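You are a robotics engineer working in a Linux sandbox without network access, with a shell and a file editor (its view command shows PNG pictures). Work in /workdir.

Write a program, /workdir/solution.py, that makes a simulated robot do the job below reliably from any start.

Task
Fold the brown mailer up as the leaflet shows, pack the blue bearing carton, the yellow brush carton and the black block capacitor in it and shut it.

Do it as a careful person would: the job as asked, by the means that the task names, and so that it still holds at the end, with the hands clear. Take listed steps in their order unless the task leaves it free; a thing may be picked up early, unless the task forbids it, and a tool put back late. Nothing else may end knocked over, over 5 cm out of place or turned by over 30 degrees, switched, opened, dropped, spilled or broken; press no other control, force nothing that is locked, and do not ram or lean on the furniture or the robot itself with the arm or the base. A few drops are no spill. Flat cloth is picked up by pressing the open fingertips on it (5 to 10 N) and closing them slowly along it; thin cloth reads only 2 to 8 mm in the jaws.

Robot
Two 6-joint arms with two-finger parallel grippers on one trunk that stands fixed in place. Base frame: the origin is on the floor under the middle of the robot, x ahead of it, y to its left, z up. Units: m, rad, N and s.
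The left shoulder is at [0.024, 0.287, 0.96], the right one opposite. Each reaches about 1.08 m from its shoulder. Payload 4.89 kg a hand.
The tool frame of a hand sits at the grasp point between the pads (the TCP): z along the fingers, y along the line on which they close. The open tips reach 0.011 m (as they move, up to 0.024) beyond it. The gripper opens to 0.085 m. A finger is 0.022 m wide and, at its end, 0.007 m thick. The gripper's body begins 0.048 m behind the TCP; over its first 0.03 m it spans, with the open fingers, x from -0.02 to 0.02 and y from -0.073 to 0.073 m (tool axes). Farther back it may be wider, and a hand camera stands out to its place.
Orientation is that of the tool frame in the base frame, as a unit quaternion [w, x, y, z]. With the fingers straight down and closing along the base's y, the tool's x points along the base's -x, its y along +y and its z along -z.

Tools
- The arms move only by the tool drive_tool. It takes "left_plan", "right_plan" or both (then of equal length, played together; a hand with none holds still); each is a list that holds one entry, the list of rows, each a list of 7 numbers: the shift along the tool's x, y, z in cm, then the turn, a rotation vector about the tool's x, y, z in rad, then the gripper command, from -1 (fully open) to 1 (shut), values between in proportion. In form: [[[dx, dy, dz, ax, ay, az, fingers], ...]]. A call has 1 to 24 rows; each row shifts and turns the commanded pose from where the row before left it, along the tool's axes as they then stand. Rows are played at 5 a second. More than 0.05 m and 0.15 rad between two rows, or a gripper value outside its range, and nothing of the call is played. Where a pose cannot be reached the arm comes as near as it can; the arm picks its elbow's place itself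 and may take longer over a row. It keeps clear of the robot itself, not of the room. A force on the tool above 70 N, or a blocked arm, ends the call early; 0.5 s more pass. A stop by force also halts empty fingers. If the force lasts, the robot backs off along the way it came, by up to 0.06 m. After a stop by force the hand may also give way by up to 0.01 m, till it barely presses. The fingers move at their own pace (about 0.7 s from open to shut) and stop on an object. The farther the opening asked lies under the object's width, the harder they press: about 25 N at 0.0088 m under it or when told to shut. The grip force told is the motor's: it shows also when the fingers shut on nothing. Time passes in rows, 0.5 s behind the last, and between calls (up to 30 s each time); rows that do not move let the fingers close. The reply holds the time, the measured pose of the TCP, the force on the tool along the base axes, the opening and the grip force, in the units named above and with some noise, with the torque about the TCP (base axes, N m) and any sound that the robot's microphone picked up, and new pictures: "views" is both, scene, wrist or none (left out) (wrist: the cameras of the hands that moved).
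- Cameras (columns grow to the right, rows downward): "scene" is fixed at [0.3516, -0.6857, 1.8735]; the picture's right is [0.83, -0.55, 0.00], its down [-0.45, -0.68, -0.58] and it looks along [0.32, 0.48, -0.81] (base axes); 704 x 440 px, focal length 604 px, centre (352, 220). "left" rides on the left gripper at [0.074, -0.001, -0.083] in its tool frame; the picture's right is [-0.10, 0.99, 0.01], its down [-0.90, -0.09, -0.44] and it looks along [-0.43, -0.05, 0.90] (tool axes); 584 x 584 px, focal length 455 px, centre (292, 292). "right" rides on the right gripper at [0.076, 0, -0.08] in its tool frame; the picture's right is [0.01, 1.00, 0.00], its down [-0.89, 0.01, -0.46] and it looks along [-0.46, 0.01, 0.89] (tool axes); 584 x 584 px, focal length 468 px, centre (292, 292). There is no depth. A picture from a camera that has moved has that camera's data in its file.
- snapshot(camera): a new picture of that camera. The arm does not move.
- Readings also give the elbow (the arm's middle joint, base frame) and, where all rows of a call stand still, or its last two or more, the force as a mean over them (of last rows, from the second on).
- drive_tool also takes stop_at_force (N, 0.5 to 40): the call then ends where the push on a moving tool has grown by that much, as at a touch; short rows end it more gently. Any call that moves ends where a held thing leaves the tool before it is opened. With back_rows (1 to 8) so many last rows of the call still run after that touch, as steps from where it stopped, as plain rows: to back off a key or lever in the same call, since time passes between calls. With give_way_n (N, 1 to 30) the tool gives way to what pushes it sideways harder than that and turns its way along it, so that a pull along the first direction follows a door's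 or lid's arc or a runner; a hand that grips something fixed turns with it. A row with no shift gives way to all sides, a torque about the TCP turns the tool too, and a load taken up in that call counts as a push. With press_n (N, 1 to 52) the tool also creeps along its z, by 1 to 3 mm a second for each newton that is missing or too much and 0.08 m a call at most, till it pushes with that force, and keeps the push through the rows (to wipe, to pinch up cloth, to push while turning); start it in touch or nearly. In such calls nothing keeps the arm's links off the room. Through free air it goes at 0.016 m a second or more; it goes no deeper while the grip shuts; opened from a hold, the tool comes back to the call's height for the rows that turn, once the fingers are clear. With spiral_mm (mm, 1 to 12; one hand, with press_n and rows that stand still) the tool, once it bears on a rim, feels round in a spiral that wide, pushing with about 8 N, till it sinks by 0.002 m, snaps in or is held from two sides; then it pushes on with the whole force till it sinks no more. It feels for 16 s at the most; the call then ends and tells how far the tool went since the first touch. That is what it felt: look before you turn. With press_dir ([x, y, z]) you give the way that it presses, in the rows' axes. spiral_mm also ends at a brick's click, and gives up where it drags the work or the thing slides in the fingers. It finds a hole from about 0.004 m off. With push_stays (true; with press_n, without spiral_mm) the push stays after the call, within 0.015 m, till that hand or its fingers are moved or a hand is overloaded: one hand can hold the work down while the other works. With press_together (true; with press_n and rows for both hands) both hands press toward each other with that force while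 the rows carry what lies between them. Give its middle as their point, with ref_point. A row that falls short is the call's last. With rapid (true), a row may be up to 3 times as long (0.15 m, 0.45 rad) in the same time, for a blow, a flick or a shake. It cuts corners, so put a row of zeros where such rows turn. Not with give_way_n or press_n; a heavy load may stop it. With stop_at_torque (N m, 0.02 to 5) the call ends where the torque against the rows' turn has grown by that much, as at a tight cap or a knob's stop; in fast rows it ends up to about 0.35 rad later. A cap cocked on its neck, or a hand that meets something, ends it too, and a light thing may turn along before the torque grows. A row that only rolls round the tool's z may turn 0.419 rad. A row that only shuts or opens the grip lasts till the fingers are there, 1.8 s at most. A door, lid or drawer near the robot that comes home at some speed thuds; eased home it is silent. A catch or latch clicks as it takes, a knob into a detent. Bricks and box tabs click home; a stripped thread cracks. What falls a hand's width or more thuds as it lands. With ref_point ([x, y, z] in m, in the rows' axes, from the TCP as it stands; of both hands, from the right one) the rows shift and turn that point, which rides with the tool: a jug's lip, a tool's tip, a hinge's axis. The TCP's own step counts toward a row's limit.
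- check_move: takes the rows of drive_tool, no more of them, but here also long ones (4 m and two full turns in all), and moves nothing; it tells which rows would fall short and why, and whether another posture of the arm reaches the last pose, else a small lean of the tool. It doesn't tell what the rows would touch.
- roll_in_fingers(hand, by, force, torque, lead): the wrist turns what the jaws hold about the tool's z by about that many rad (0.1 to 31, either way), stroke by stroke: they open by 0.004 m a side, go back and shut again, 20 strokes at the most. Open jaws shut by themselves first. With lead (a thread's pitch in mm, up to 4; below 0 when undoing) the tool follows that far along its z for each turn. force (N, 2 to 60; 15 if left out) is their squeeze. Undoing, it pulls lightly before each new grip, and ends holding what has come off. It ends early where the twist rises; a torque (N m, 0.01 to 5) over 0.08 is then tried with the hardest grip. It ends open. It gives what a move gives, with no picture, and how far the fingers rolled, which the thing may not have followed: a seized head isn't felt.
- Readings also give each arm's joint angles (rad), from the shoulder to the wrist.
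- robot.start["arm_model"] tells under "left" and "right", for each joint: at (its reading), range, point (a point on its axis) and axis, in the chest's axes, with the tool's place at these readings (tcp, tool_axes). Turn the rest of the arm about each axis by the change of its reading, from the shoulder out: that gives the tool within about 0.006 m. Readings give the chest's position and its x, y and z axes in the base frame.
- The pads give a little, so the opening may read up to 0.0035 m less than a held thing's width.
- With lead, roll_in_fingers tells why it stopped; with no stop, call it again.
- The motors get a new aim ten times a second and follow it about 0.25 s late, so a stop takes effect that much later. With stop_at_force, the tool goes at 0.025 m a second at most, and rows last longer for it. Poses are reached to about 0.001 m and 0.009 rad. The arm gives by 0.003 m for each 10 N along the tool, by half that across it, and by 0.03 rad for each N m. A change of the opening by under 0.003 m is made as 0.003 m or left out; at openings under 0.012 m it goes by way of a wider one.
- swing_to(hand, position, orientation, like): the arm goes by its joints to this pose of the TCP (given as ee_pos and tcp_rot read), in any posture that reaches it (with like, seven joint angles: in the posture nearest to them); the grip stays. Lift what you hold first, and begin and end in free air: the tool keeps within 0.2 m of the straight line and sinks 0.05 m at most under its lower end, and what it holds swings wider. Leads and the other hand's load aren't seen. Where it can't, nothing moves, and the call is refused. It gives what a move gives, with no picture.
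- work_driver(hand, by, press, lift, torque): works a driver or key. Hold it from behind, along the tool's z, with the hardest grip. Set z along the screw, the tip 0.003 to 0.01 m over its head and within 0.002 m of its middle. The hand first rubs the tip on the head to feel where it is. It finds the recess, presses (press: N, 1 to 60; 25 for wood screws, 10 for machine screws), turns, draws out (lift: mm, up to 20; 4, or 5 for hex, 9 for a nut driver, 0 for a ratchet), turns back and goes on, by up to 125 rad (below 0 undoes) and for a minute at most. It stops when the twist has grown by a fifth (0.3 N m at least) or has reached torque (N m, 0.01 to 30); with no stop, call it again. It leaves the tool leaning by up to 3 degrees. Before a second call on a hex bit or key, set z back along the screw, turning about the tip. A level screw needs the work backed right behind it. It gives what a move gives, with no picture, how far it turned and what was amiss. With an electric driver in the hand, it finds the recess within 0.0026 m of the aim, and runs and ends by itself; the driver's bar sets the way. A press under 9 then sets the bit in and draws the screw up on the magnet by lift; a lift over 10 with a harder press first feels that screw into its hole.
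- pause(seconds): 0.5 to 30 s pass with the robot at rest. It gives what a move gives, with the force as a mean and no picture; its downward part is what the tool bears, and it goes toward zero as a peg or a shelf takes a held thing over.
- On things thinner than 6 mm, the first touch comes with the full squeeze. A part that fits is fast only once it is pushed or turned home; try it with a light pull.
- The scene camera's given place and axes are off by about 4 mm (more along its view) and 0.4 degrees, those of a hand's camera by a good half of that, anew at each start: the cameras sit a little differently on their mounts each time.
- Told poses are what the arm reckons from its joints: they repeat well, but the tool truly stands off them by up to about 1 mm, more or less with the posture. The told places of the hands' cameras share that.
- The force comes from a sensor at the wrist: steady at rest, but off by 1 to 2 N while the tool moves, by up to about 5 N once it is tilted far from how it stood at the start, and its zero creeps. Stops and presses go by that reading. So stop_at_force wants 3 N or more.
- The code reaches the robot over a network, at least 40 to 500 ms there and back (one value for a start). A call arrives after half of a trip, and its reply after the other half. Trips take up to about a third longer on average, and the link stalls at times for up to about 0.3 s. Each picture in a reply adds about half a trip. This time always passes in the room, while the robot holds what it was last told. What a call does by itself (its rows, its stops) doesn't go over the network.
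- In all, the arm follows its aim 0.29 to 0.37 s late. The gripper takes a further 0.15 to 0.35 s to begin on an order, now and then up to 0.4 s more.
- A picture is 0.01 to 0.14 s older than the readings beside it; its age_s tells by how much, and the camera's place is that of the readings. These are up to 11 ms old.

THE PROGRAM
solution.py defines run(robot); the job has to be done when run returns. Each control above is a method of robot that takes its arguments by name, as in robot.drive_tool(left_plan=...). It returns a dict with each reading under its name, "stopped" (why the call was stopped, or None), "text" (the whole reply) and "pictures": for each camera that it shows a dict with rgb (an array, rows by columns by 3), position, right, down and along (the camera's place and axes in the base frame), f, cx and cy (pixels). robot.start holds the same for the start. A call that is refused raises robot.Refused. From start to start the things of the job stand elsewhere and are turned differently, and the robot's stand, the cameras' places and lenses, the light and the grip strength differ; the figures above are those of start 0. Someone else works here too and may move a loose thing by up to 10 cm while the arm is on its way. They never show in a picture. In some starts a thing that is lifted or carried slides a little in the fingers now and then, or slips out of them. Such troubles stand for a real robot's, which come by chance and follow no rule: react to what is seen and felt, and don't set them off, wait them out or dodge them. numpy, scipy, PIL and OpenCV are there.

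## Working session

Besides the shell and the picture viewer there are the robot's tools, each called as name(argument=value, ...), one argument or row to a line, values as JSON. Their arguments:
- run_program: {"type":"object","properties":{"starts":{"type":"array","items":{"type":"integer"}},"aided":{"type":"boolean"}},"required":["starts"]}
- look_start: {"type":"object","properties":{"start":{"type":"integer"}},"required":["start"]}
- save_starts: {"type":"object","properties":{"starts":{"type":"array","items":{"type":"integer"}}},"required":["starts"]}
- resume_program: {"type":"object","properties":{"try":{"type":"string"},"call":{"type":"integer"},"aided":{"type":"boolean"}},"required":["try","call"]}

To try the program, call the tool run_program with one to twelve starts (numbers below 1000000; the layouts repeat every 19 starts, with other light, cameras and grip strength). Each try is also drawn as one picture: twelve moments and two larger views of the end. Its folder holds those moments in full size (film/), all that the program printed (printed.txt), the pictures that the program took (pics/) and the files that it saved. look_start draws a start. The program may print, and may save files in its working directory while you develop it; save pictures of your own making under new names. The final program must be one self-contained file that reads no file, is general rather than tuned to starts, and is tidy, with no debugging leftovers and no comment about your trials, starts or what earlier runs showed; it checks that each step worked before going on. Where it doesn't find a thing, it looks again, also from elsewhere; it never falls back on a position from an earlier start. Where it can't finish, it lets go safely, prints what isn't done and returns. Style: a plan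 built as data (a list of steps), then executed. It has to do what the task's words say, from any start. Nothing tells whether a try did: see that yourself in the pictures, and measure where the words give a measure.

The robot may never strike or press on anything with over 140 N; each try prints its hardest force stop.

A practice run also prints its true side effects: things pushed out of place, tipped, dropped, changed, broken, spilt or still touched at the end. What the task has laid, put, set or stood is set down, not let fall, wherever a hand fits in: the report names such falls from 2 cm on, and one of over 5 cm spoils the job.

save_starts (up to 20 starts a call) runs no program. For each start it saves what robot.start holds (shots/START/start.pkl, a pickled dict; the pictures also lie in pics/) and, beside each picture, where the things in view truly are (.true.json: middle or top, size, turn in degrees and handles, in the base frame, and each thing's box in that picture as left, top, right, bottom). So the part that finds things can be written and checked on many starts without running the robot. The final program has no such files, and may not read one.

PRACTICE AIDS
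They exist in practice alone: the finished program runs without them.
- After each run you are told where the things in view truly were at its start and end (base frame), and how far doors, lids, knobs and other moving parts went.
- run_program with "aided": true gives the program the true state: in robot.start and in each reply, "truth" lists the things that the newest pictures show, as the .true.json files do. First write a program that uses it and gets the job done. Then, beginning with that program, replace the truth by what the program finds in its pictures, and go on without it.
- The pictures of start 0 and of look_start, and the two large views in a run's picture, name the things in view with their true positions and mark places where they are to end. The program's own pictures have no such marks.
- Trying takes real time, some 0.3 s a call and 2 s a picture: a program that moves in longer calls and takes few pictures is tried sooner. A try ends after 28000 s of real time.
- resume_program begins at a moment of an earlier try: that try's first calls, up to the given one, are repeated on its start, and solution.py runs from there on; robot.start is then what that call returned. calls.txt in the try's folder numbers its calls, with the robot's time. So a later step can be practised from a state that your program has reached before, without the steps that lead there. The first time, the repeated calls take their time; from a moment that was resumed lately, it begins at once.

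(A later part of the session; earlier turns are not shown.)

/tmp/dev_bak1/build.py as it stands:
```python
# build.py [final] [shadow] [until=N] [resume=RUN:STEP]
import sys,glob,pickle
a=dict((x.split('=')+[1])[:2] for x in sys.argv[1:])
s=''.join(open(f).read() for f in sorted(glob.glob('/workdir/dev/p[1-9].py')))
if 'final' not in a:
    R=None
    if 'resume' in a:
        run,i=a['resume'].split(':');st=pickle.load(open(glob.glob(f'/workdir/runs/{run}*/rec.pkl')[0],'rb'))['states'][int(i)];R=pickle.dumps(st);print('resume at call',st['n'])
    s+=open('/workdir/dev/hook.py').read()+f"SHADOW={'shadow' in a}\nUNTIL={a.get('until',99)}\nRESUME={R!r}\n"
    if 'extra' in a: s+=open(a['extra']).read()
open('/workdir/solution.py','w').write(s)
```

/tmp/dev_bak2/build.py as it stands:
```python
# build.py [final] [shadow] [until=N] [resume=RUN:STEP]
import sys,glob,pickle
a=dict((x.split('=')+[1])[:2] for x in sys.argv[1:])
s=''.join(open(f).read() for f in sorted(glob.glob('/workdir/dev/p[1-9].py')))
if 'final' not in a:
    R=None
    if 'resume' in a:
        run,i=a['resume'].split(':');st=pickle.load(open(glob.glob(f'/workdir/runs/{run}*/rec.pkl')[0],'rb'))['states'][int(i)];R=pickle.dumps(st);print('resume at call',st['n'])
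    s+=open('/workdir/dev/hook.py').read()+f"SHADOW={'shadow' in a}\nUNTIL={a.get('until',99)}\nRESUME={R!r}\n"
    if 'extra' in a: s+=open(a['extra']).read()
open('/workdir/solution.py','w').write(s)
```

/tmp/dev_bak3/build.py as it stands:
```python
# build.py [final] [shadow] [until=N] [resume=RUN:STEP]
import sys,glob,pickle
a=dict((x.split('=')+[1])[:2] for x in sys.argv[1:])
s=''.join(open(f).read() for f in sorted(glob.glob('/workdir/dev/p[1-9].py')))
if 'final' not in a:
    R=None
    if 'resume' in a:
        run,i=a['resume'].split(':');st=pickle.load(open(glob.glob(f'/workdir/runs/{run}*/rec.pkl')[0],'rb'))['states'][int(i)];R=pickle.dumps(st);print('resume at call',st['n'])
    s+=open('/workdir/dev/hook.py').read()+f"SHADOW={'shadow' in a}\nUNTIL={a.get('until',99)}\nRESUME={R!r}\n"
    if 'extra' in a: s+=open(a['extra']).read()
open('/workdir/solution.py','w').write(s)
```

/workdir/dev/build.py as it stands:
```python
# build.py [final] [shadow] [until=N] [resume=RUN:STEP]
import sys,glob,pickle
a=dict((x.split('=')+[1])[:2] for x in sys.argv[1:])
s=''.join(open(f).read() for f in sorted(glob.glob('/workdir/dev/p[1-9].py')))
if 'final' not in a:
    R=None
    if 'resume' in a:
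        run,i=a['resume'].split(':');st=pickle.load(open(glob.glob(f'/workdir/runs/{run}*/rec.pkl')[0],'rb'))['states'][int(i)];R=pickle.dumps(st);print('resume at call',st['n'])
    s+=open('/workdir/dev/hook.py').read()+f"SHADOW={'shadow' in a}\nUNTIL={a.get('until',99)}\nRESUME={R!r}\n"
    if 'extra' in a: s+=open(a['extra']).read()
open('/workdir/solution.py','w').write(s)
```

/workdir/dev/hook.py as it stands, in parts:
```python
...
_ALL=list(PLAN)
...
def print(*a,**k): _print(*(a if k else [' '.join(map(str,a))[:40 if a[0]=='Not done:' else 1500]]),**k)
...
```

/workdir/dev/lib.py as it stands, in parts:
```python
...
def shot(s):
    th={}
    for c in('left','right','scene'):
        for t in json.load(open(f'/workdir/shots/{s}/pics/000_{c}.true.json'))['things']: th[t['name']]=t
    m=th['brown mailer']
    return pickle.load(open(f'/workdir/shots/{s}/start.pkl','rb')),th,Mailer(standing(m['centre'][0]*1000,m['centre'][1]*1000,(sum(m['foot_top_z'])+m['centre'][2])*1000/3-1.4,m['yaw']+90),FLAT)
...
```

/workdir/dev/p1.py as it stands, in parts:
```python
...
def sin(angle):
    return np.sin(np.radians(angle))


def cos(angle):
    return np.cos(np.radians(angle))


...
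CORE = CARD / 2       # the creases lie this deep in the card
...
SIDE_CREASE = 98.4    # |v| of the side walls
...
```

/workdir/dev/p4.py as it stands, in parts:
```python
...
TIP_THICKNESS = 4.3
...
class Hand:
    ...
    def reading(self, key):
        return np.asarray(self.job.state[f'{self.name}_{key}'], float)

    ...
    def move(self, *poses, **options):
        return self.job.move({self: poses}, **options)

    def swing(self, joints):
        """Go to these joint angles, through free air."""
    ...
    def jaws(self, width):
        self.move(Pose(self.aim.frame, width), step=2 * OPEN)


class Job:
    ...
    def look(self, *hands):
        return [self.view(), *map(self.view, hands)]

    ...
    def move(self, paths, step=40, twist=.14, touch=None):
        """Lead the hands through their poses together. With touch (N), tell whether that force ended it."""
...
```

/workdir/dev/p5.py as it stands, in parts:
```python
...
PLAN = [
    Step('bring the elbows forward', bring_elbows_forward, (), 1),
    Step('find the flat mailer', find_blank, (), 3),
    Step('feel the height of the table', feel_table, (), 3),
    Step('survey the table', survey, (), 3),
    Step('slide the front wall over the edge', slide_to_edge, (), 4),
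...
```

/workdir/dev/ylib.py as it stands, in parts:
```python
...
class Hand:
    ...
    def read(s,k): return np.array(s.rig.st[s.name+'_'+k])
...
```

```bash
cd /workdir && cat > /tmp/x1.py <<'EOF'

def lift_side_flap(job, side):
    hand, flap = job.hand(side), f'{side} outer'
    def at(u, out, z):
        return hand.at((u, out, z), (40, 0, 90), 0, (0, -TIP_THICKNESS, 0))
    def under(fold):
        return at(-22, SIDE_CREASE + 125 * cos(fold) + 11.8 * sin(fold), CORE + 125 * sin(fold) - 18 * cos(fold))
    def tell(t):
        job.look(*job.hands);print(t,{k[13:]:round(v['now']) for k,v in SPY.seen.items() if 'now' in v and ('left' in k or 'front' in k)},hand.reading('contact_force'))
    hand.jaws(0)
    hand.move(hand.at((-50, 200, 110), (25, 0, 70)), at(-70, 222, 40))
    swing(hand.other, [(90, pitch) for pitch in range(5, 26, 5)], step=6)
    hand.move(at(-55, 222, 15), at(-22, 222, 15), step=8)
    swing(hand.other, [(90, pitch) for pitch in (20, 15, 10, 5, -.5)], step=6)
    tell(0)
    for f in (15,20,25,30,40,50):
        hand.move(under(f));tell(f)
    raise SystemExit
PLAN[17]=_ALL[17]=PLAN[17]._replace(action=lift_side_flap)
EOF
python3 dev/build.py resume=064_start4019:17 extra=/tmp/x1.py
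```

```text
resume at call 138
```

resume_program(
  try="064_start4019",
  call=138,
  aided=true,
)

```text
start 4019: the program ran to its end; ended at 317 s after 32 calls; force stops 0; side effects: mailer front is still touched; mailer left inner is still touched; picture: runs/065_start4019/film.png
truly, at the start (base frame, m): brown mailer middle [0.769, 0.075, 0.726], turned -100.0 degrees; blue bearing carton middle [0.77, -0.243, 0.741], turned -86.0 degrees; brown mailer inside top [0.773, 0.074, 0.728], turned -100.0 degrees; yellow brush carton middle [0.856, -0.246, 0.741], turned 108.0 degrees; black block capacitor middle [0.962, -0.206, 0.741], turned -97.0 degrees; brown mailer left front ear middle [0.716, 0.199, 0.726], turned to -0.0 degrees (shut 90.0, open 0.0); brown mailer left wall top middle [0.801, 0.245, 0.726], turned to -0.0 degrees (shut 90.0, open 0.0); brown mailer left inner wall middle [0.807, 0.282, 0.726], turned to -0.0 degrees (shut 90.0, open 0.0); brown mailer left outer wall middle [0.794, 0.206, 0.726], turned to -0.0 degrees (shut 90.0, open 0.0); brown mailer front wall middle [0.694, 0.088, 0.726], turned to -0.0 degrees (shut 90.0, open 0.0); brown mailer left back ear middle [0.864, 0.172, 0.726], turned to 0.0 degrees (shut 90.0, open 0.0); brown mailer right inner wall middle [0.731, -0.133, 0.726], turned to -0.0 degrees (shut 90.0, open 0.0); brown mailer right wall top middle [0.738, -0.096, 0.726], turned to -0.0 degrees (shut 90.0, open 0.0); order board middle [0.87, -0.227, 0.729], turned -88.0 degrees; brown mailer back wall middle [0.845, 0.061, 0.726], turned to -0.0 degrees (shut 90.0, open 0.0); brown mailer left lid wing middle [0.938, 0.157, 0.726], turned to 0.0 degrees (shut 90.0, open 0.0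)
truly, at the end (base frame, m): brown mailer middle [0.736, -0.023, 0.726], turned -91.0 degrees; brown mailer inside top [0.74, -0.023, 0.728], turned -91.0 degrees; yellow brush carton middle [0.856, -0.246, 0.741], turned 108.0 degrees; brown mailer right front ear middle [0.71, -0.117, 0.76], turned to 89.3 degrees (shut 90.0, open 0.0); brown mailer right wall top middle [0.734, -0.118, 0.797], turned to 93.7 degrees (shut 90.0, open 0.0); brown mailer left inner wall middle [0.739, 0.148, 0.811], turned to 8.2 degrees (shut 90.0, open 0.0); brown mailer right inner wall middle [0.734, -0.114, 0.762], turned to 85.8 degrees (shut 90.0, open 0.0); brown mailer right outer wall middle [0.734, -0.121, 0.762], turned to 89.6 degrees (shut 90.0, open 0.0); brown mailer front wall middle [0.694, -0.022, 0.761], turned to 88.9 degrees (shut 90.0, open 0.0); brown mailer left wall top middle [0.739, 0.129, 0.778], turned to 9.0 degrees (shut 90.0, open 0.0); brown mailer right back ear middle [0.777, -0.118, 0.764], turned to 89.1 degrees (shut 90.0, open 0.0); brown mailer left outer wall middle [0.738, 0.101, 0.751], turned to 43.8 degrees (shut 90.0, open 0.0); brown mailer left front ear middle [0.713, 0.075, 0.76], turned to 82.9 degrees (shut 90.0, open 0.0); brown mailer back wall middle [0.795, -0.024, 0.757], turned to 60.0 degrees (shut 90.0, open 0.0); brown mailer left back ear middle [0.781, 0.078, 0.764], turned to 70.3 degrees (shut 90.0, open 0.0); brown mailer right lid wing middle [0.83, -0.136, 0.821], turned to 0.0 degrees (shut 90.0, open 0.0)
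truly, parts that move: brown mailer left front ear turns from 90 (shut) to 0 (open) degrees: -0 at the start, -0 to 129.7 on the way, 82.9 at the end; brown mailer left wall top turns from 90 (shut) to 0 (open) degrees: -0 at the start, -0 to 9.8 on the way, 9 at the end; brown mailer left inner wall turns from 90 (shut) to 0 (open) degrees: -0 at the start, -0 to 11.9 on the way, 8.2 at the end; brown mailer left outer wall turns from 90 (shut) to 0 (open) degrees: -0 at the start, -0.1 to 43.8 on the way, 43.8 at the end; brown mailer front wall turns from 90 (shut) to 0 (open) degrees: -0 at the start, -0 to 114.8 on the way, 88.9 at the end; brown mailer left back ear turns from 90 (shut) to 0 (open) degrees: 0 at the start, 0 to 126.6 on the way, 70.3 at the end; brown mailer right inner wall turns from 90 (shut) to 0 (open) degrees: -0 at the start, -0 to 99.8 on the way, 85.8 at the end; brown mailer right wall top turns from 90 (shut) to 0 (open) degrees: -0 at the start, -0 to 99.6 on the way, 93.7 at the end
0 {'left inner wall': 4, 'left wall top': 5, 'front wall': 89, 'left outer wall': 13, 'left front ear': 72, 'right front ear': 89, 'left back ear': 70} [-3.7 -0.6  0.1]
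15 {'right front ear': 89, 'left inner wall': 4, 'left wall top': 5, 'front wall': 89, 'left outer wall': 13, 'left front ear': 72, 'left back ear': 70} [-3.   0.3  0.2]
20 {'right front ear': 89, 'left inner wall': 5, 'left wall top': 6, 'front wall': 89, 'left outer wall': 17, 'left front ear': 72, 'left back ear': 70} [-3.3  0.6 -0.5]
25 {'right front ear': 89, 'left inner wall': 8, 'left wall top': 10, 'front wall': 89, 'left outer wall': 18, 'left front ear': 73, 'left back ear': 70} [-2.6  0.4 -1.3]
30 {'right front ear': 89, 'left inner wall': 10, 'front wall': 88, 'left outer wall': 22, 'left front ear': 74, 'left back ear': 70} [-2.9 -0.3  0.3]
40 {'right front ear': 89, 'left inner wall': 12, 'front wall': 88, 'left outer wall': 30, 'left front ear': 77, 'left back ear': 70} [-3.8  0.7 -0.6]
50 {'right front ear': 89, 'left inner wall': 8, 'front wall': 89, 'left outer wall': 44, 'left front ear': 83, 'left back ear': 70, 'left wall top': 9} [-2.9  0.6 -0.3]
```

```bash
cd /workdir; cat dev/kin.py; cat dev/ed.py; ls dev; cat dev/p3.py
```

```text
import numpy as np,pickle,json
from scipy.spatial.transform import Rotation as Rot
AM=pickle.load(open('/workdir/shots/0/start.pkl','rb'))['arm_model']
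LAY=[]
for s in range(19):
    t=[t for t in json.load(open(f'/workdir/shots/{s}/pics/000_scene.true.json'))['things'] if t['name']=='brown mailer'][0]
    LAY.append((*t['centre'][:2],t['foot_top_z'][0],t['yaw']+90))
def arm(h,p,R):
    "returns slack (m), wrist sine, list of capsules"
    s=1 if h=='left' else -1
    S=np.array([.06,.42*s,.96]);W=p-.242*R[:,2];d=W-S
    r=np.hypot(d[0],d[1]);az=np.arctan2(d[1],d[0])+s*np.arcsin(.134/r)
    e=np.array([np.cos(az),np.sin(az),0]);n=np.array([-e[1],e[0],0])
    k=np.cross(R[:,2],n);sn=np.linalg.norm(k);k/=sn
    J5=W-.1*k;J4=J5+s*.127*n
    a,b=(J4-S)@e,J4[2]-S[2];D=np.hypot(a,b)
    ang=np.arctan2(b,a)+np.arccos(np.clip((D*D+.425**2-.392**2)/(2*D*.425),-1,1))
    E=S+.425*(np.cos(ang)*e+[0,0,np.sin(ang)])
    return .817-D,sn,[(E,J4,.042),(J4+s*.05*n,J5,.042),(J5-.05*k,W,.042),(W-.05*R[:,2],p-.11*R[:,2],.042)]
def balls(h,p,R,w):
    out=[]
    for a,b,r in arm(h,p,R)[2]:
        n=int(np.linalg.norm(b-a)/.02)+2
        out+=[(*x,r) for x in np.linspace(a,b,n)]
    rc=11+np.sqrt(57.5**2-(37-(85.4-w)/2)**2)-44
    L=[(76,0,-84,19),(50,0,-98,10),(-40,8,-80,16),(-40,-8,-80,16),(-40,0,-100,20),(0,0,-85,35)]
    for s in(-1,1):
        L+=[(0,s*(w/2+5),rc-z,11) for z in(11,22,33)]+[(0,s*(w/2+18),rc-48,16),(0,s*(w/4+35),-48,15),(0,s*(50+w/12),-66-w/8,14)]
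    out+=[(*(p+R@np.array(l[:3])/1000),l[3]/1000) for l in L]
    return np.array(out)
def gap(A,B): return (np.linalg.norm(A[:,None,:3]-B[None,:,:3],axis=2)-A[:,None,3]-B[None,:,3]).min()
if __name__=='__main__':
    from xlib import *
    print(arm('left',np.array([.9191,-.0797,.9197]),rot_of([.216,0,.976,.001]))[:2],arm('left',np.array([.7105,.0223,1.0468]),rot_of([-.196,.002,.981,0]))[:2])
    print(arm('right',np.array([.5409,-.4256,.9941]),DOWN)[2][0][0]*1000)
# front edge x at y=0, yaw, left edge y
TAB=[(588,2,372),(586,-.5,456),(625,7,466),(595,5,505),(627,4,487),(616,-3,361),(645,-4,350),(652,0,416),(680,-6.5,338),(646,3,527),(641,-2,500),(628,.5,388),(614,-4,393),(640,-5,290),(649,-2,392),(633,-5,305),(634,3,455),(649,0,434),(603,0,360)]
BOARD=[-261,-185,-160,-90,-165,-280,-310,-270,-292,-95,-186,-235,-270,-340,-250,-335,-170,-215,-270]
TAB=[(*t,b) for t,b in zip(TAB,BOARD)]
def ed(f,*pairs):
    f='/workdir/dev/'+f+'.py';s=open(f).read()
    for a,b in zip(pairs[::2],pairs[1::2]):
        assert a in s,a
        s=s.replace(a,b)
    open(f,'w').write(s)
def fn(f,name,new):
    "replace a top-level function"
    import re
    f='/workdir/dev/'+f+'.py';s=open(f).read();m=re.search(r'^def '+name+r'\(.*?(?=\n\n\n|\n*\Z)',s,re.S|re.M);assert m,name
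    open(f,'w').write(s[:m.start()]+new.strip('\n')+s[m.end():] if new else s[:m.start()]+s[m.end():].lstrip('\n'))
build.py
crop.py
e1.py
e2.py
e3.py
e4.py
e5.py
e6.py
e7.py
e8.py
ed.py
fake.py
fake2.py
fanfit.py
fanfit2.py
final_056.py
geo.py
hook.py
ik.py
kin.py
lib.py
mk.sh
model.py
mont.py
p1.py
p2.py
p3.py
p4.py
p5.py
pan.py
rect.py
room.py
run036.py
sa.py
sb.py
sc.py
sd.py
se.py
sg.py
sh.py
sum.py
t10.py
t11.py
t9.py
t_scan.py
t_start.py
t_thing.py
t_tint.py
t_track.py
top.py
x_pass.py
x_probe.py
xlib.py
ylib.py


# ---------------------------------------------------------------- seeing the table and the things

BOARD_HEIGHT = 9.5
THING_HEIGHT = 16
ROUGH_SIZES = {'yellow': (56, 36.5), 'black': (46.5, 32), 'blue': (44, 44)}
SIZE_DOUBT = .15
CLEAR = .3    # the least clarity of a real thing's edges

Block = namedtuple('Block', 'frame length width clarity')


def plane(frame, us, vs, z):
    """A grid of places in a frame."""
    return apply(frame, np.stack(np.meshgrid(us, vs, z, indexing='ij'), -1)[:, :, 0])


def brownness(view, places, mailer=None):
    """0 where the table shows and 1 on card or wood; NaN where the hand or the given mailer is in the way."""
    hidden = view.hidden | (cv2.dilate(coverage(view, mailer.panel_frames()), np.ones((9, 9))) if mailer else 0)
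    card, table = view.camera.card[0], view.camera.table[0]
    pixels = view.pixels(places)
    seen = view.shows(pixels) & (sample(np.uint8(hidden), pixels) == 0)
    return np.where(seen, (sample(view.tint, pixels)[..., 0] - table) / (card - table), np.nan)


def find_table_edge(views, mailer):
    """A frame on the table's front edge, before the mailer, with u pointing into the table; or None."""
    us, vs = np.arange(-290, 70, 2), np.arange(-450, 330, 6)
    lines = []
    for yaw in np.arange(-20, 20.1, .5):
        frame = standing(*mailer.frame[:3, 3], yaw)
        brown = np.hstack([brownness(view, plane(frame, us, vs, 0), mailer) for view in views])
        ends = (brown[:-8] > .3) & (brown[3:-5] > .25) & (brown[5:-3] < .25) & (brown[8:] < .25)
        lines.append((ends.sum(1).max(), frame @ shift(us[4 + ends.sum(1).argmax()], 0, 0)))
    score, edge = max(lines, key=lambda line: line[0])
    return edge if score > 15 else None


def find_board_edge(view, mailer, edge):
    """Where the board begins in the table's front part, as v in the frame of the table's edge; or None."""
    vs = np.arange(-120, -480, -3)
    wood = brownness(view, plane(edge, np.arange(10, 215, 3), vs, BOARD_HEIGHT), mailer) > .75
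    board = cv2.morphologyEx(np.uint8(wood), cv2.MORPH_OPEN, np.ones((4, 4))).sum(0) > 3
    return vs[board.argmax()] if board.any() else None


def shades(view, places):
    """Logarithmic colours at a grid of places, in which a step is the same in light and in shadow."""
    pixels = view.pixels(places)
    seen = view.shows(pixels) & (sample(np.uint8(view.hidden), pixels) == 0)
    return np.where(seen[..., None], np.log(sample(view.colour, pixels) + 10), np.nan)


def hues(view, places):
    """Brown, from table (0) to card (1); cool, from yellow (below 0) to blue; and lightness."""
    shade = shades(view, places)
    odd, warm = shade[..., ::2] - shade[..., 1:2] - view.camera.table, view.camera.card - view.camera.table
    return odd @ warm / norm(warm) ** 2, odd @ (-warm[1], warm[0]) / norm(warm), shade[..., 1]


def ground(view, places):
    """Where the bare table shows, and where wood or card."""
    brown, cool, _ = hues(view, places)
    return (abs(brown) < .3) & (abs(cool) < .12), (brown > .7) & (abs(cool + .1) < .22)


def likely_blocks(view, floor, us, vs):
    """Frames on this part of a floor that have straight edges on four sides, the clearest first."""
    middle = floor @ shift(np.mean(us), np.mean(vs), 0)
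    radius = np.hypot(np.ptp(us), np.ptp(vs)) / 2 + 35
    line = np.arange(-radius, radius, 2)
    to_one_side = np.uint8(np.arange(-34, 35, 2) > 12)[:, None]
    found = []
    for yaw in range(0, 90, 6):
        frame = middle @ turn(0, 0, yaw)
        plan = shades(view, plane(frame, line, line, THING_HEIGHT))
        sides = []
        for quarter in range(4):
            steps = np.nan_to_num(norm(np.gradient(np.rot90(plan, quarter), axis=0), axis=-1))
            sides.append(np.rot90(cv2.dilate(cv2.erode(steps, np.ones((1, 10))), to_one_side), -quarter))
        score = cv2.GaussianBlur(np.prod(np.maximum(sides, 0), 0) ** .25, (0, 0), 2)
        for i, j in np.argwhere((score == cv2.dilate(score, np.ones((15, 15)))) & (score > .06)):
            spot = frame @ shift(line[i], line[j], 0)
            u, v, _ = apply(inv(floor), spot[:3, 3])
            if us[0] < u < us[1] and vs[0] < v < vs[1]:
                found.append((score[i, j], spot))
    spots = []
    for _, spot in sorted(found, key=lambda entry: -entry[0]):
        spots += [spot] if all(distance(spot, better) > 20 for better in spots) else []
    return spots[:15]


def side_profile(view, facing, reaches, span):
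    """How clearly a block's straight side shows at each of these distances ahead of a frame."""
    outermost = 0 if apply(inv(facing), view.frame[:3, 3])[0] > reaches.mean() else THING_HEIGHT
    blur = max(1, 2 * view.grain(facing[:3, 3]))

    def lines(beyond, z):
        return plane(facing, reaches + beyond, np.linspace(-.35, .35, 15) * span, z)

    profile = 0
    for z in (THING_HEIGHT, outermost):
        steps = norm(shades(view, lines(blur, z)) - shades(view, lines(-blur, z)), axis=-1)
        profile += np.sort(np.nan_to_num(steps))[:, 2] ** .5 / 2
    bare_inside = np.any(ground(view, lines(-1.5 - blur, THING_HEIGHT)), 0).mean(1)
    bare_outside = np.any(ground(view, lines(1.5 + blur, outermost)), 0).mean(1)
    return profile ** 2 * (.2 + .8 * bare_outside) * (1 - .5 * bare_inside)


def fit_span(view, frame, usual, across, play):
    """Two opposite sides about this far apart along a frame's u: their middle, their distance, their clarity."""
    reaches = usual / 2 + np.arange(-play, play + .1, .5)
    pairs = np.outer(*(side_profile(view, frame @ turn(0, 0, yaw), reaches, across) for yaw in (0, 180)))
    pairs *= abs(np.add.outer(reaches, reaches) / usual - 1) < SIZE_DOUBT
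    ahead, behind = (reaches[i] for i in np.unravel_index(pairs.argmax(), pairs.shape))
    return (ahead - behind) / 2, ahead + behind, pairs.max() ** .5


def fit_block(view, spot, colour):
    """The block of about this thing's size that best fits the edges around a spot."""
    def fitted(frame, play):
        length, width = ROUGH_SIZES[colour]
        middle, sizes, clarity = zip(fit_span(view, frame, length, width, play),
                                     fit_span(view, frame @ turn(0, 0, 90), width, length, play))
        return Block(frame @ shift(*middle, 0), *sizes, np.prod(clarity) ** .5)

    for yaws, play in ((range(-6, 7, 2), 18), (range(-4, 5), 7), (range(-2, 3), 6)):
        block = max((fitted(spot @ turn(0, 0, yaw), play) for yaw in yaws), key=lambda fit: fit.clarity)
        spot = block.frame
    return block


def find_blocks(view, colour, floor, us, vs):
    """The blocks of about this thing's size on part of a floor, the clearest first."""
    blocks = [fit_block(view, spot @ turn(0, 0, yaw), colour)
              for spot in likely_blocks(view, floor, us, vs) for yaw in (0, 90)]
    return sorted((block for block in blocks if block.clarity > CLEAR), key=lambda block: -block.clarity)


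def ring(block, margin, z):
    """Places all round a block, this far outside its sides."""
    rim = np.pad(np.zeros((7, 7), bool), 1, constant_values=True)
    us, vs = (np.linspace(-1, 1, 9) * (size / 2 + margin) for size in (block.length, block.width))
    return plane(block.frame, us, vs, z)[rim][None]


def colour_of(view, block):
    """The colour of a block's top, or None. Glare bleaches the yellow one, which is then told by its shape."""
    brown, cool, light = np.nanmedian(hues(view, ring(block, -3, THING_HEIGHT)), (1, 2))
    lighter = light - np.nanmedian(hues(view, ring(block, 15, THING_HEIGHT / 2))[2])
    bleached = lighter > .15 and block.length > 1.38 * block.width
    if brown < -.1 and cool > .15:
        return 'blue'
    return 'yellow' if cool < -.3 or bleached else 'black' if lighter < -.2 and cool > 0 else None


def find_thing(view, colour, table):
    """The thing of this colour on the board or on the table around it, or None."""
    for block in find_blocks(view, colour, table @ shift(0, 0, BOARD_HEIGHT), (0, 460), (-230, 170)):
        on_table, on_wood = np.mean(ground(view, ring(block, 15, THING_HEIGHT / 2)), (1, 2))
        if colour_of(view, block) == colour and on_table + on_wood > .5:
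            lower = BOARD_HEIGHT if on_table > 3 * on_wood else 0
            return fit_block(view, block.frame @ shift(0, 0, -lower), colour)
    return None
```

```bash
cd /workdir && python3 -c "
exec(open('dev/lib.py').read())
for n in (9,3):
    st,th,m=shot(n);th={**shot(n+1007)[1],**th}
    print(n,np.degrees(st['right_joint angles']))
    for k,t in th.items():
        if not k.startswith('brown mailer '): print('  ',k,t.get('centre'),t.get('size'),t.get('yaw'))
print(np.degrees(st['arm_model']['right']['range']))
import cv2
ims=[cv2.imread(f'shots/{s}/pics/000_scene.png') for s in (9,1016)]
cv2.imwrite('/tmp/a.png',np.hstack(ims))
"
```

```text
9 [  0.   -28.59   0.   137.51 108.92  90.01   0.  ]
   brown mailer [0.753, 0.157, 0.74] [0.196, 0.083, 0.003] -95.0
   blue bearing carton [0.787, -0.146, 0.755] [0.044, 0.044, 0.016] -163.0
   yellow brush carton [0.866, -0.109, 0.754] [0.055, 0.036, 0.015] -5.0
   black block capacitor [0.965, -0.091, 0.754] [0.05, 0.034, 0.015] -59.0
3 [-20.91 -30.88   0.   123.13  92.19  90.01 -21.03]
   brown mailer [0.705, 0.18, 0.726] [0.196, 0.083, 0.003] -73.0
   blue bearing carton [0.687, -0.148, 0.741] [0.044, 0.044, 0.016] 148.0
   yellow brush carton [0.778, -0.133, 0.742] [0.056, 0.036, 0.016] 162.0
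   black block capacitor [0.871, -0.127, 0.742] [0.05, 0.034, 0.017] 0.0
[[-170.  170.]
 [ -95.  112.]
 [   0.    0.]
 [   2.  164.]
 [ -66.  273.]
 [-170.  170.]
 [-175.  175.]]
```

View /tmp/a.png

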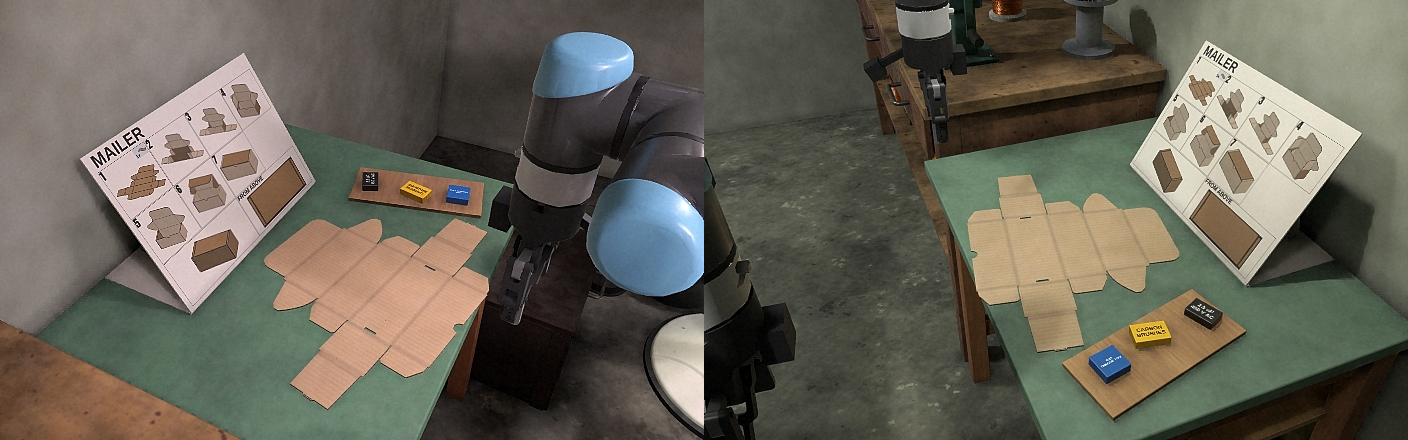

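```bash
cd /workdir && git status 2>/dev/null | head -1; mkdir -p /tmp/dev_bak4 && cp dev/p[1-5].py /tmp/dev_bak4/ && grep -n "range(0, 141\|range(0, 161\|> 83\|> 70" dev/p5.py && grep -n "job.right\|job.left\|left, right = job.hands" dev/p5.py
```

```text
292:    hand.move(*map(at, range(0, 141, 10)))
362:    return job.clicks > clicks and thickness < 11.5 and job.mailer.folds[f'{side} outer'] > 83
536:    hand.move(*(at(fold, np.interp(fold, (0, 60, 100, 160), (52, 42, 38, 42))) for fold in range(0, 161, 10)))
148:    left, right = job.hands
161:    left, right = job.hands
183:    left, right = job.hands
196:    left, right = job.hands
206:    left, right = job.hands
227:    swing(job.right, [(fold, 0) for fold in range(84, 117, 4)])
229:    swing(job.right, [(fold, 0) for fold in range(110, 89, -5)])
230:    inspect(job.left)
231:    return job.right.grips_something
483:    left, right = job.hands
508:    hand = job.right
546:    left, right = job.hands
562:    left, right = job.hands
587:    hand = job.right
608:    hand = job.right
626:    hand = job.right
662:    hand = job.right
673:    left, right = job.hands
```

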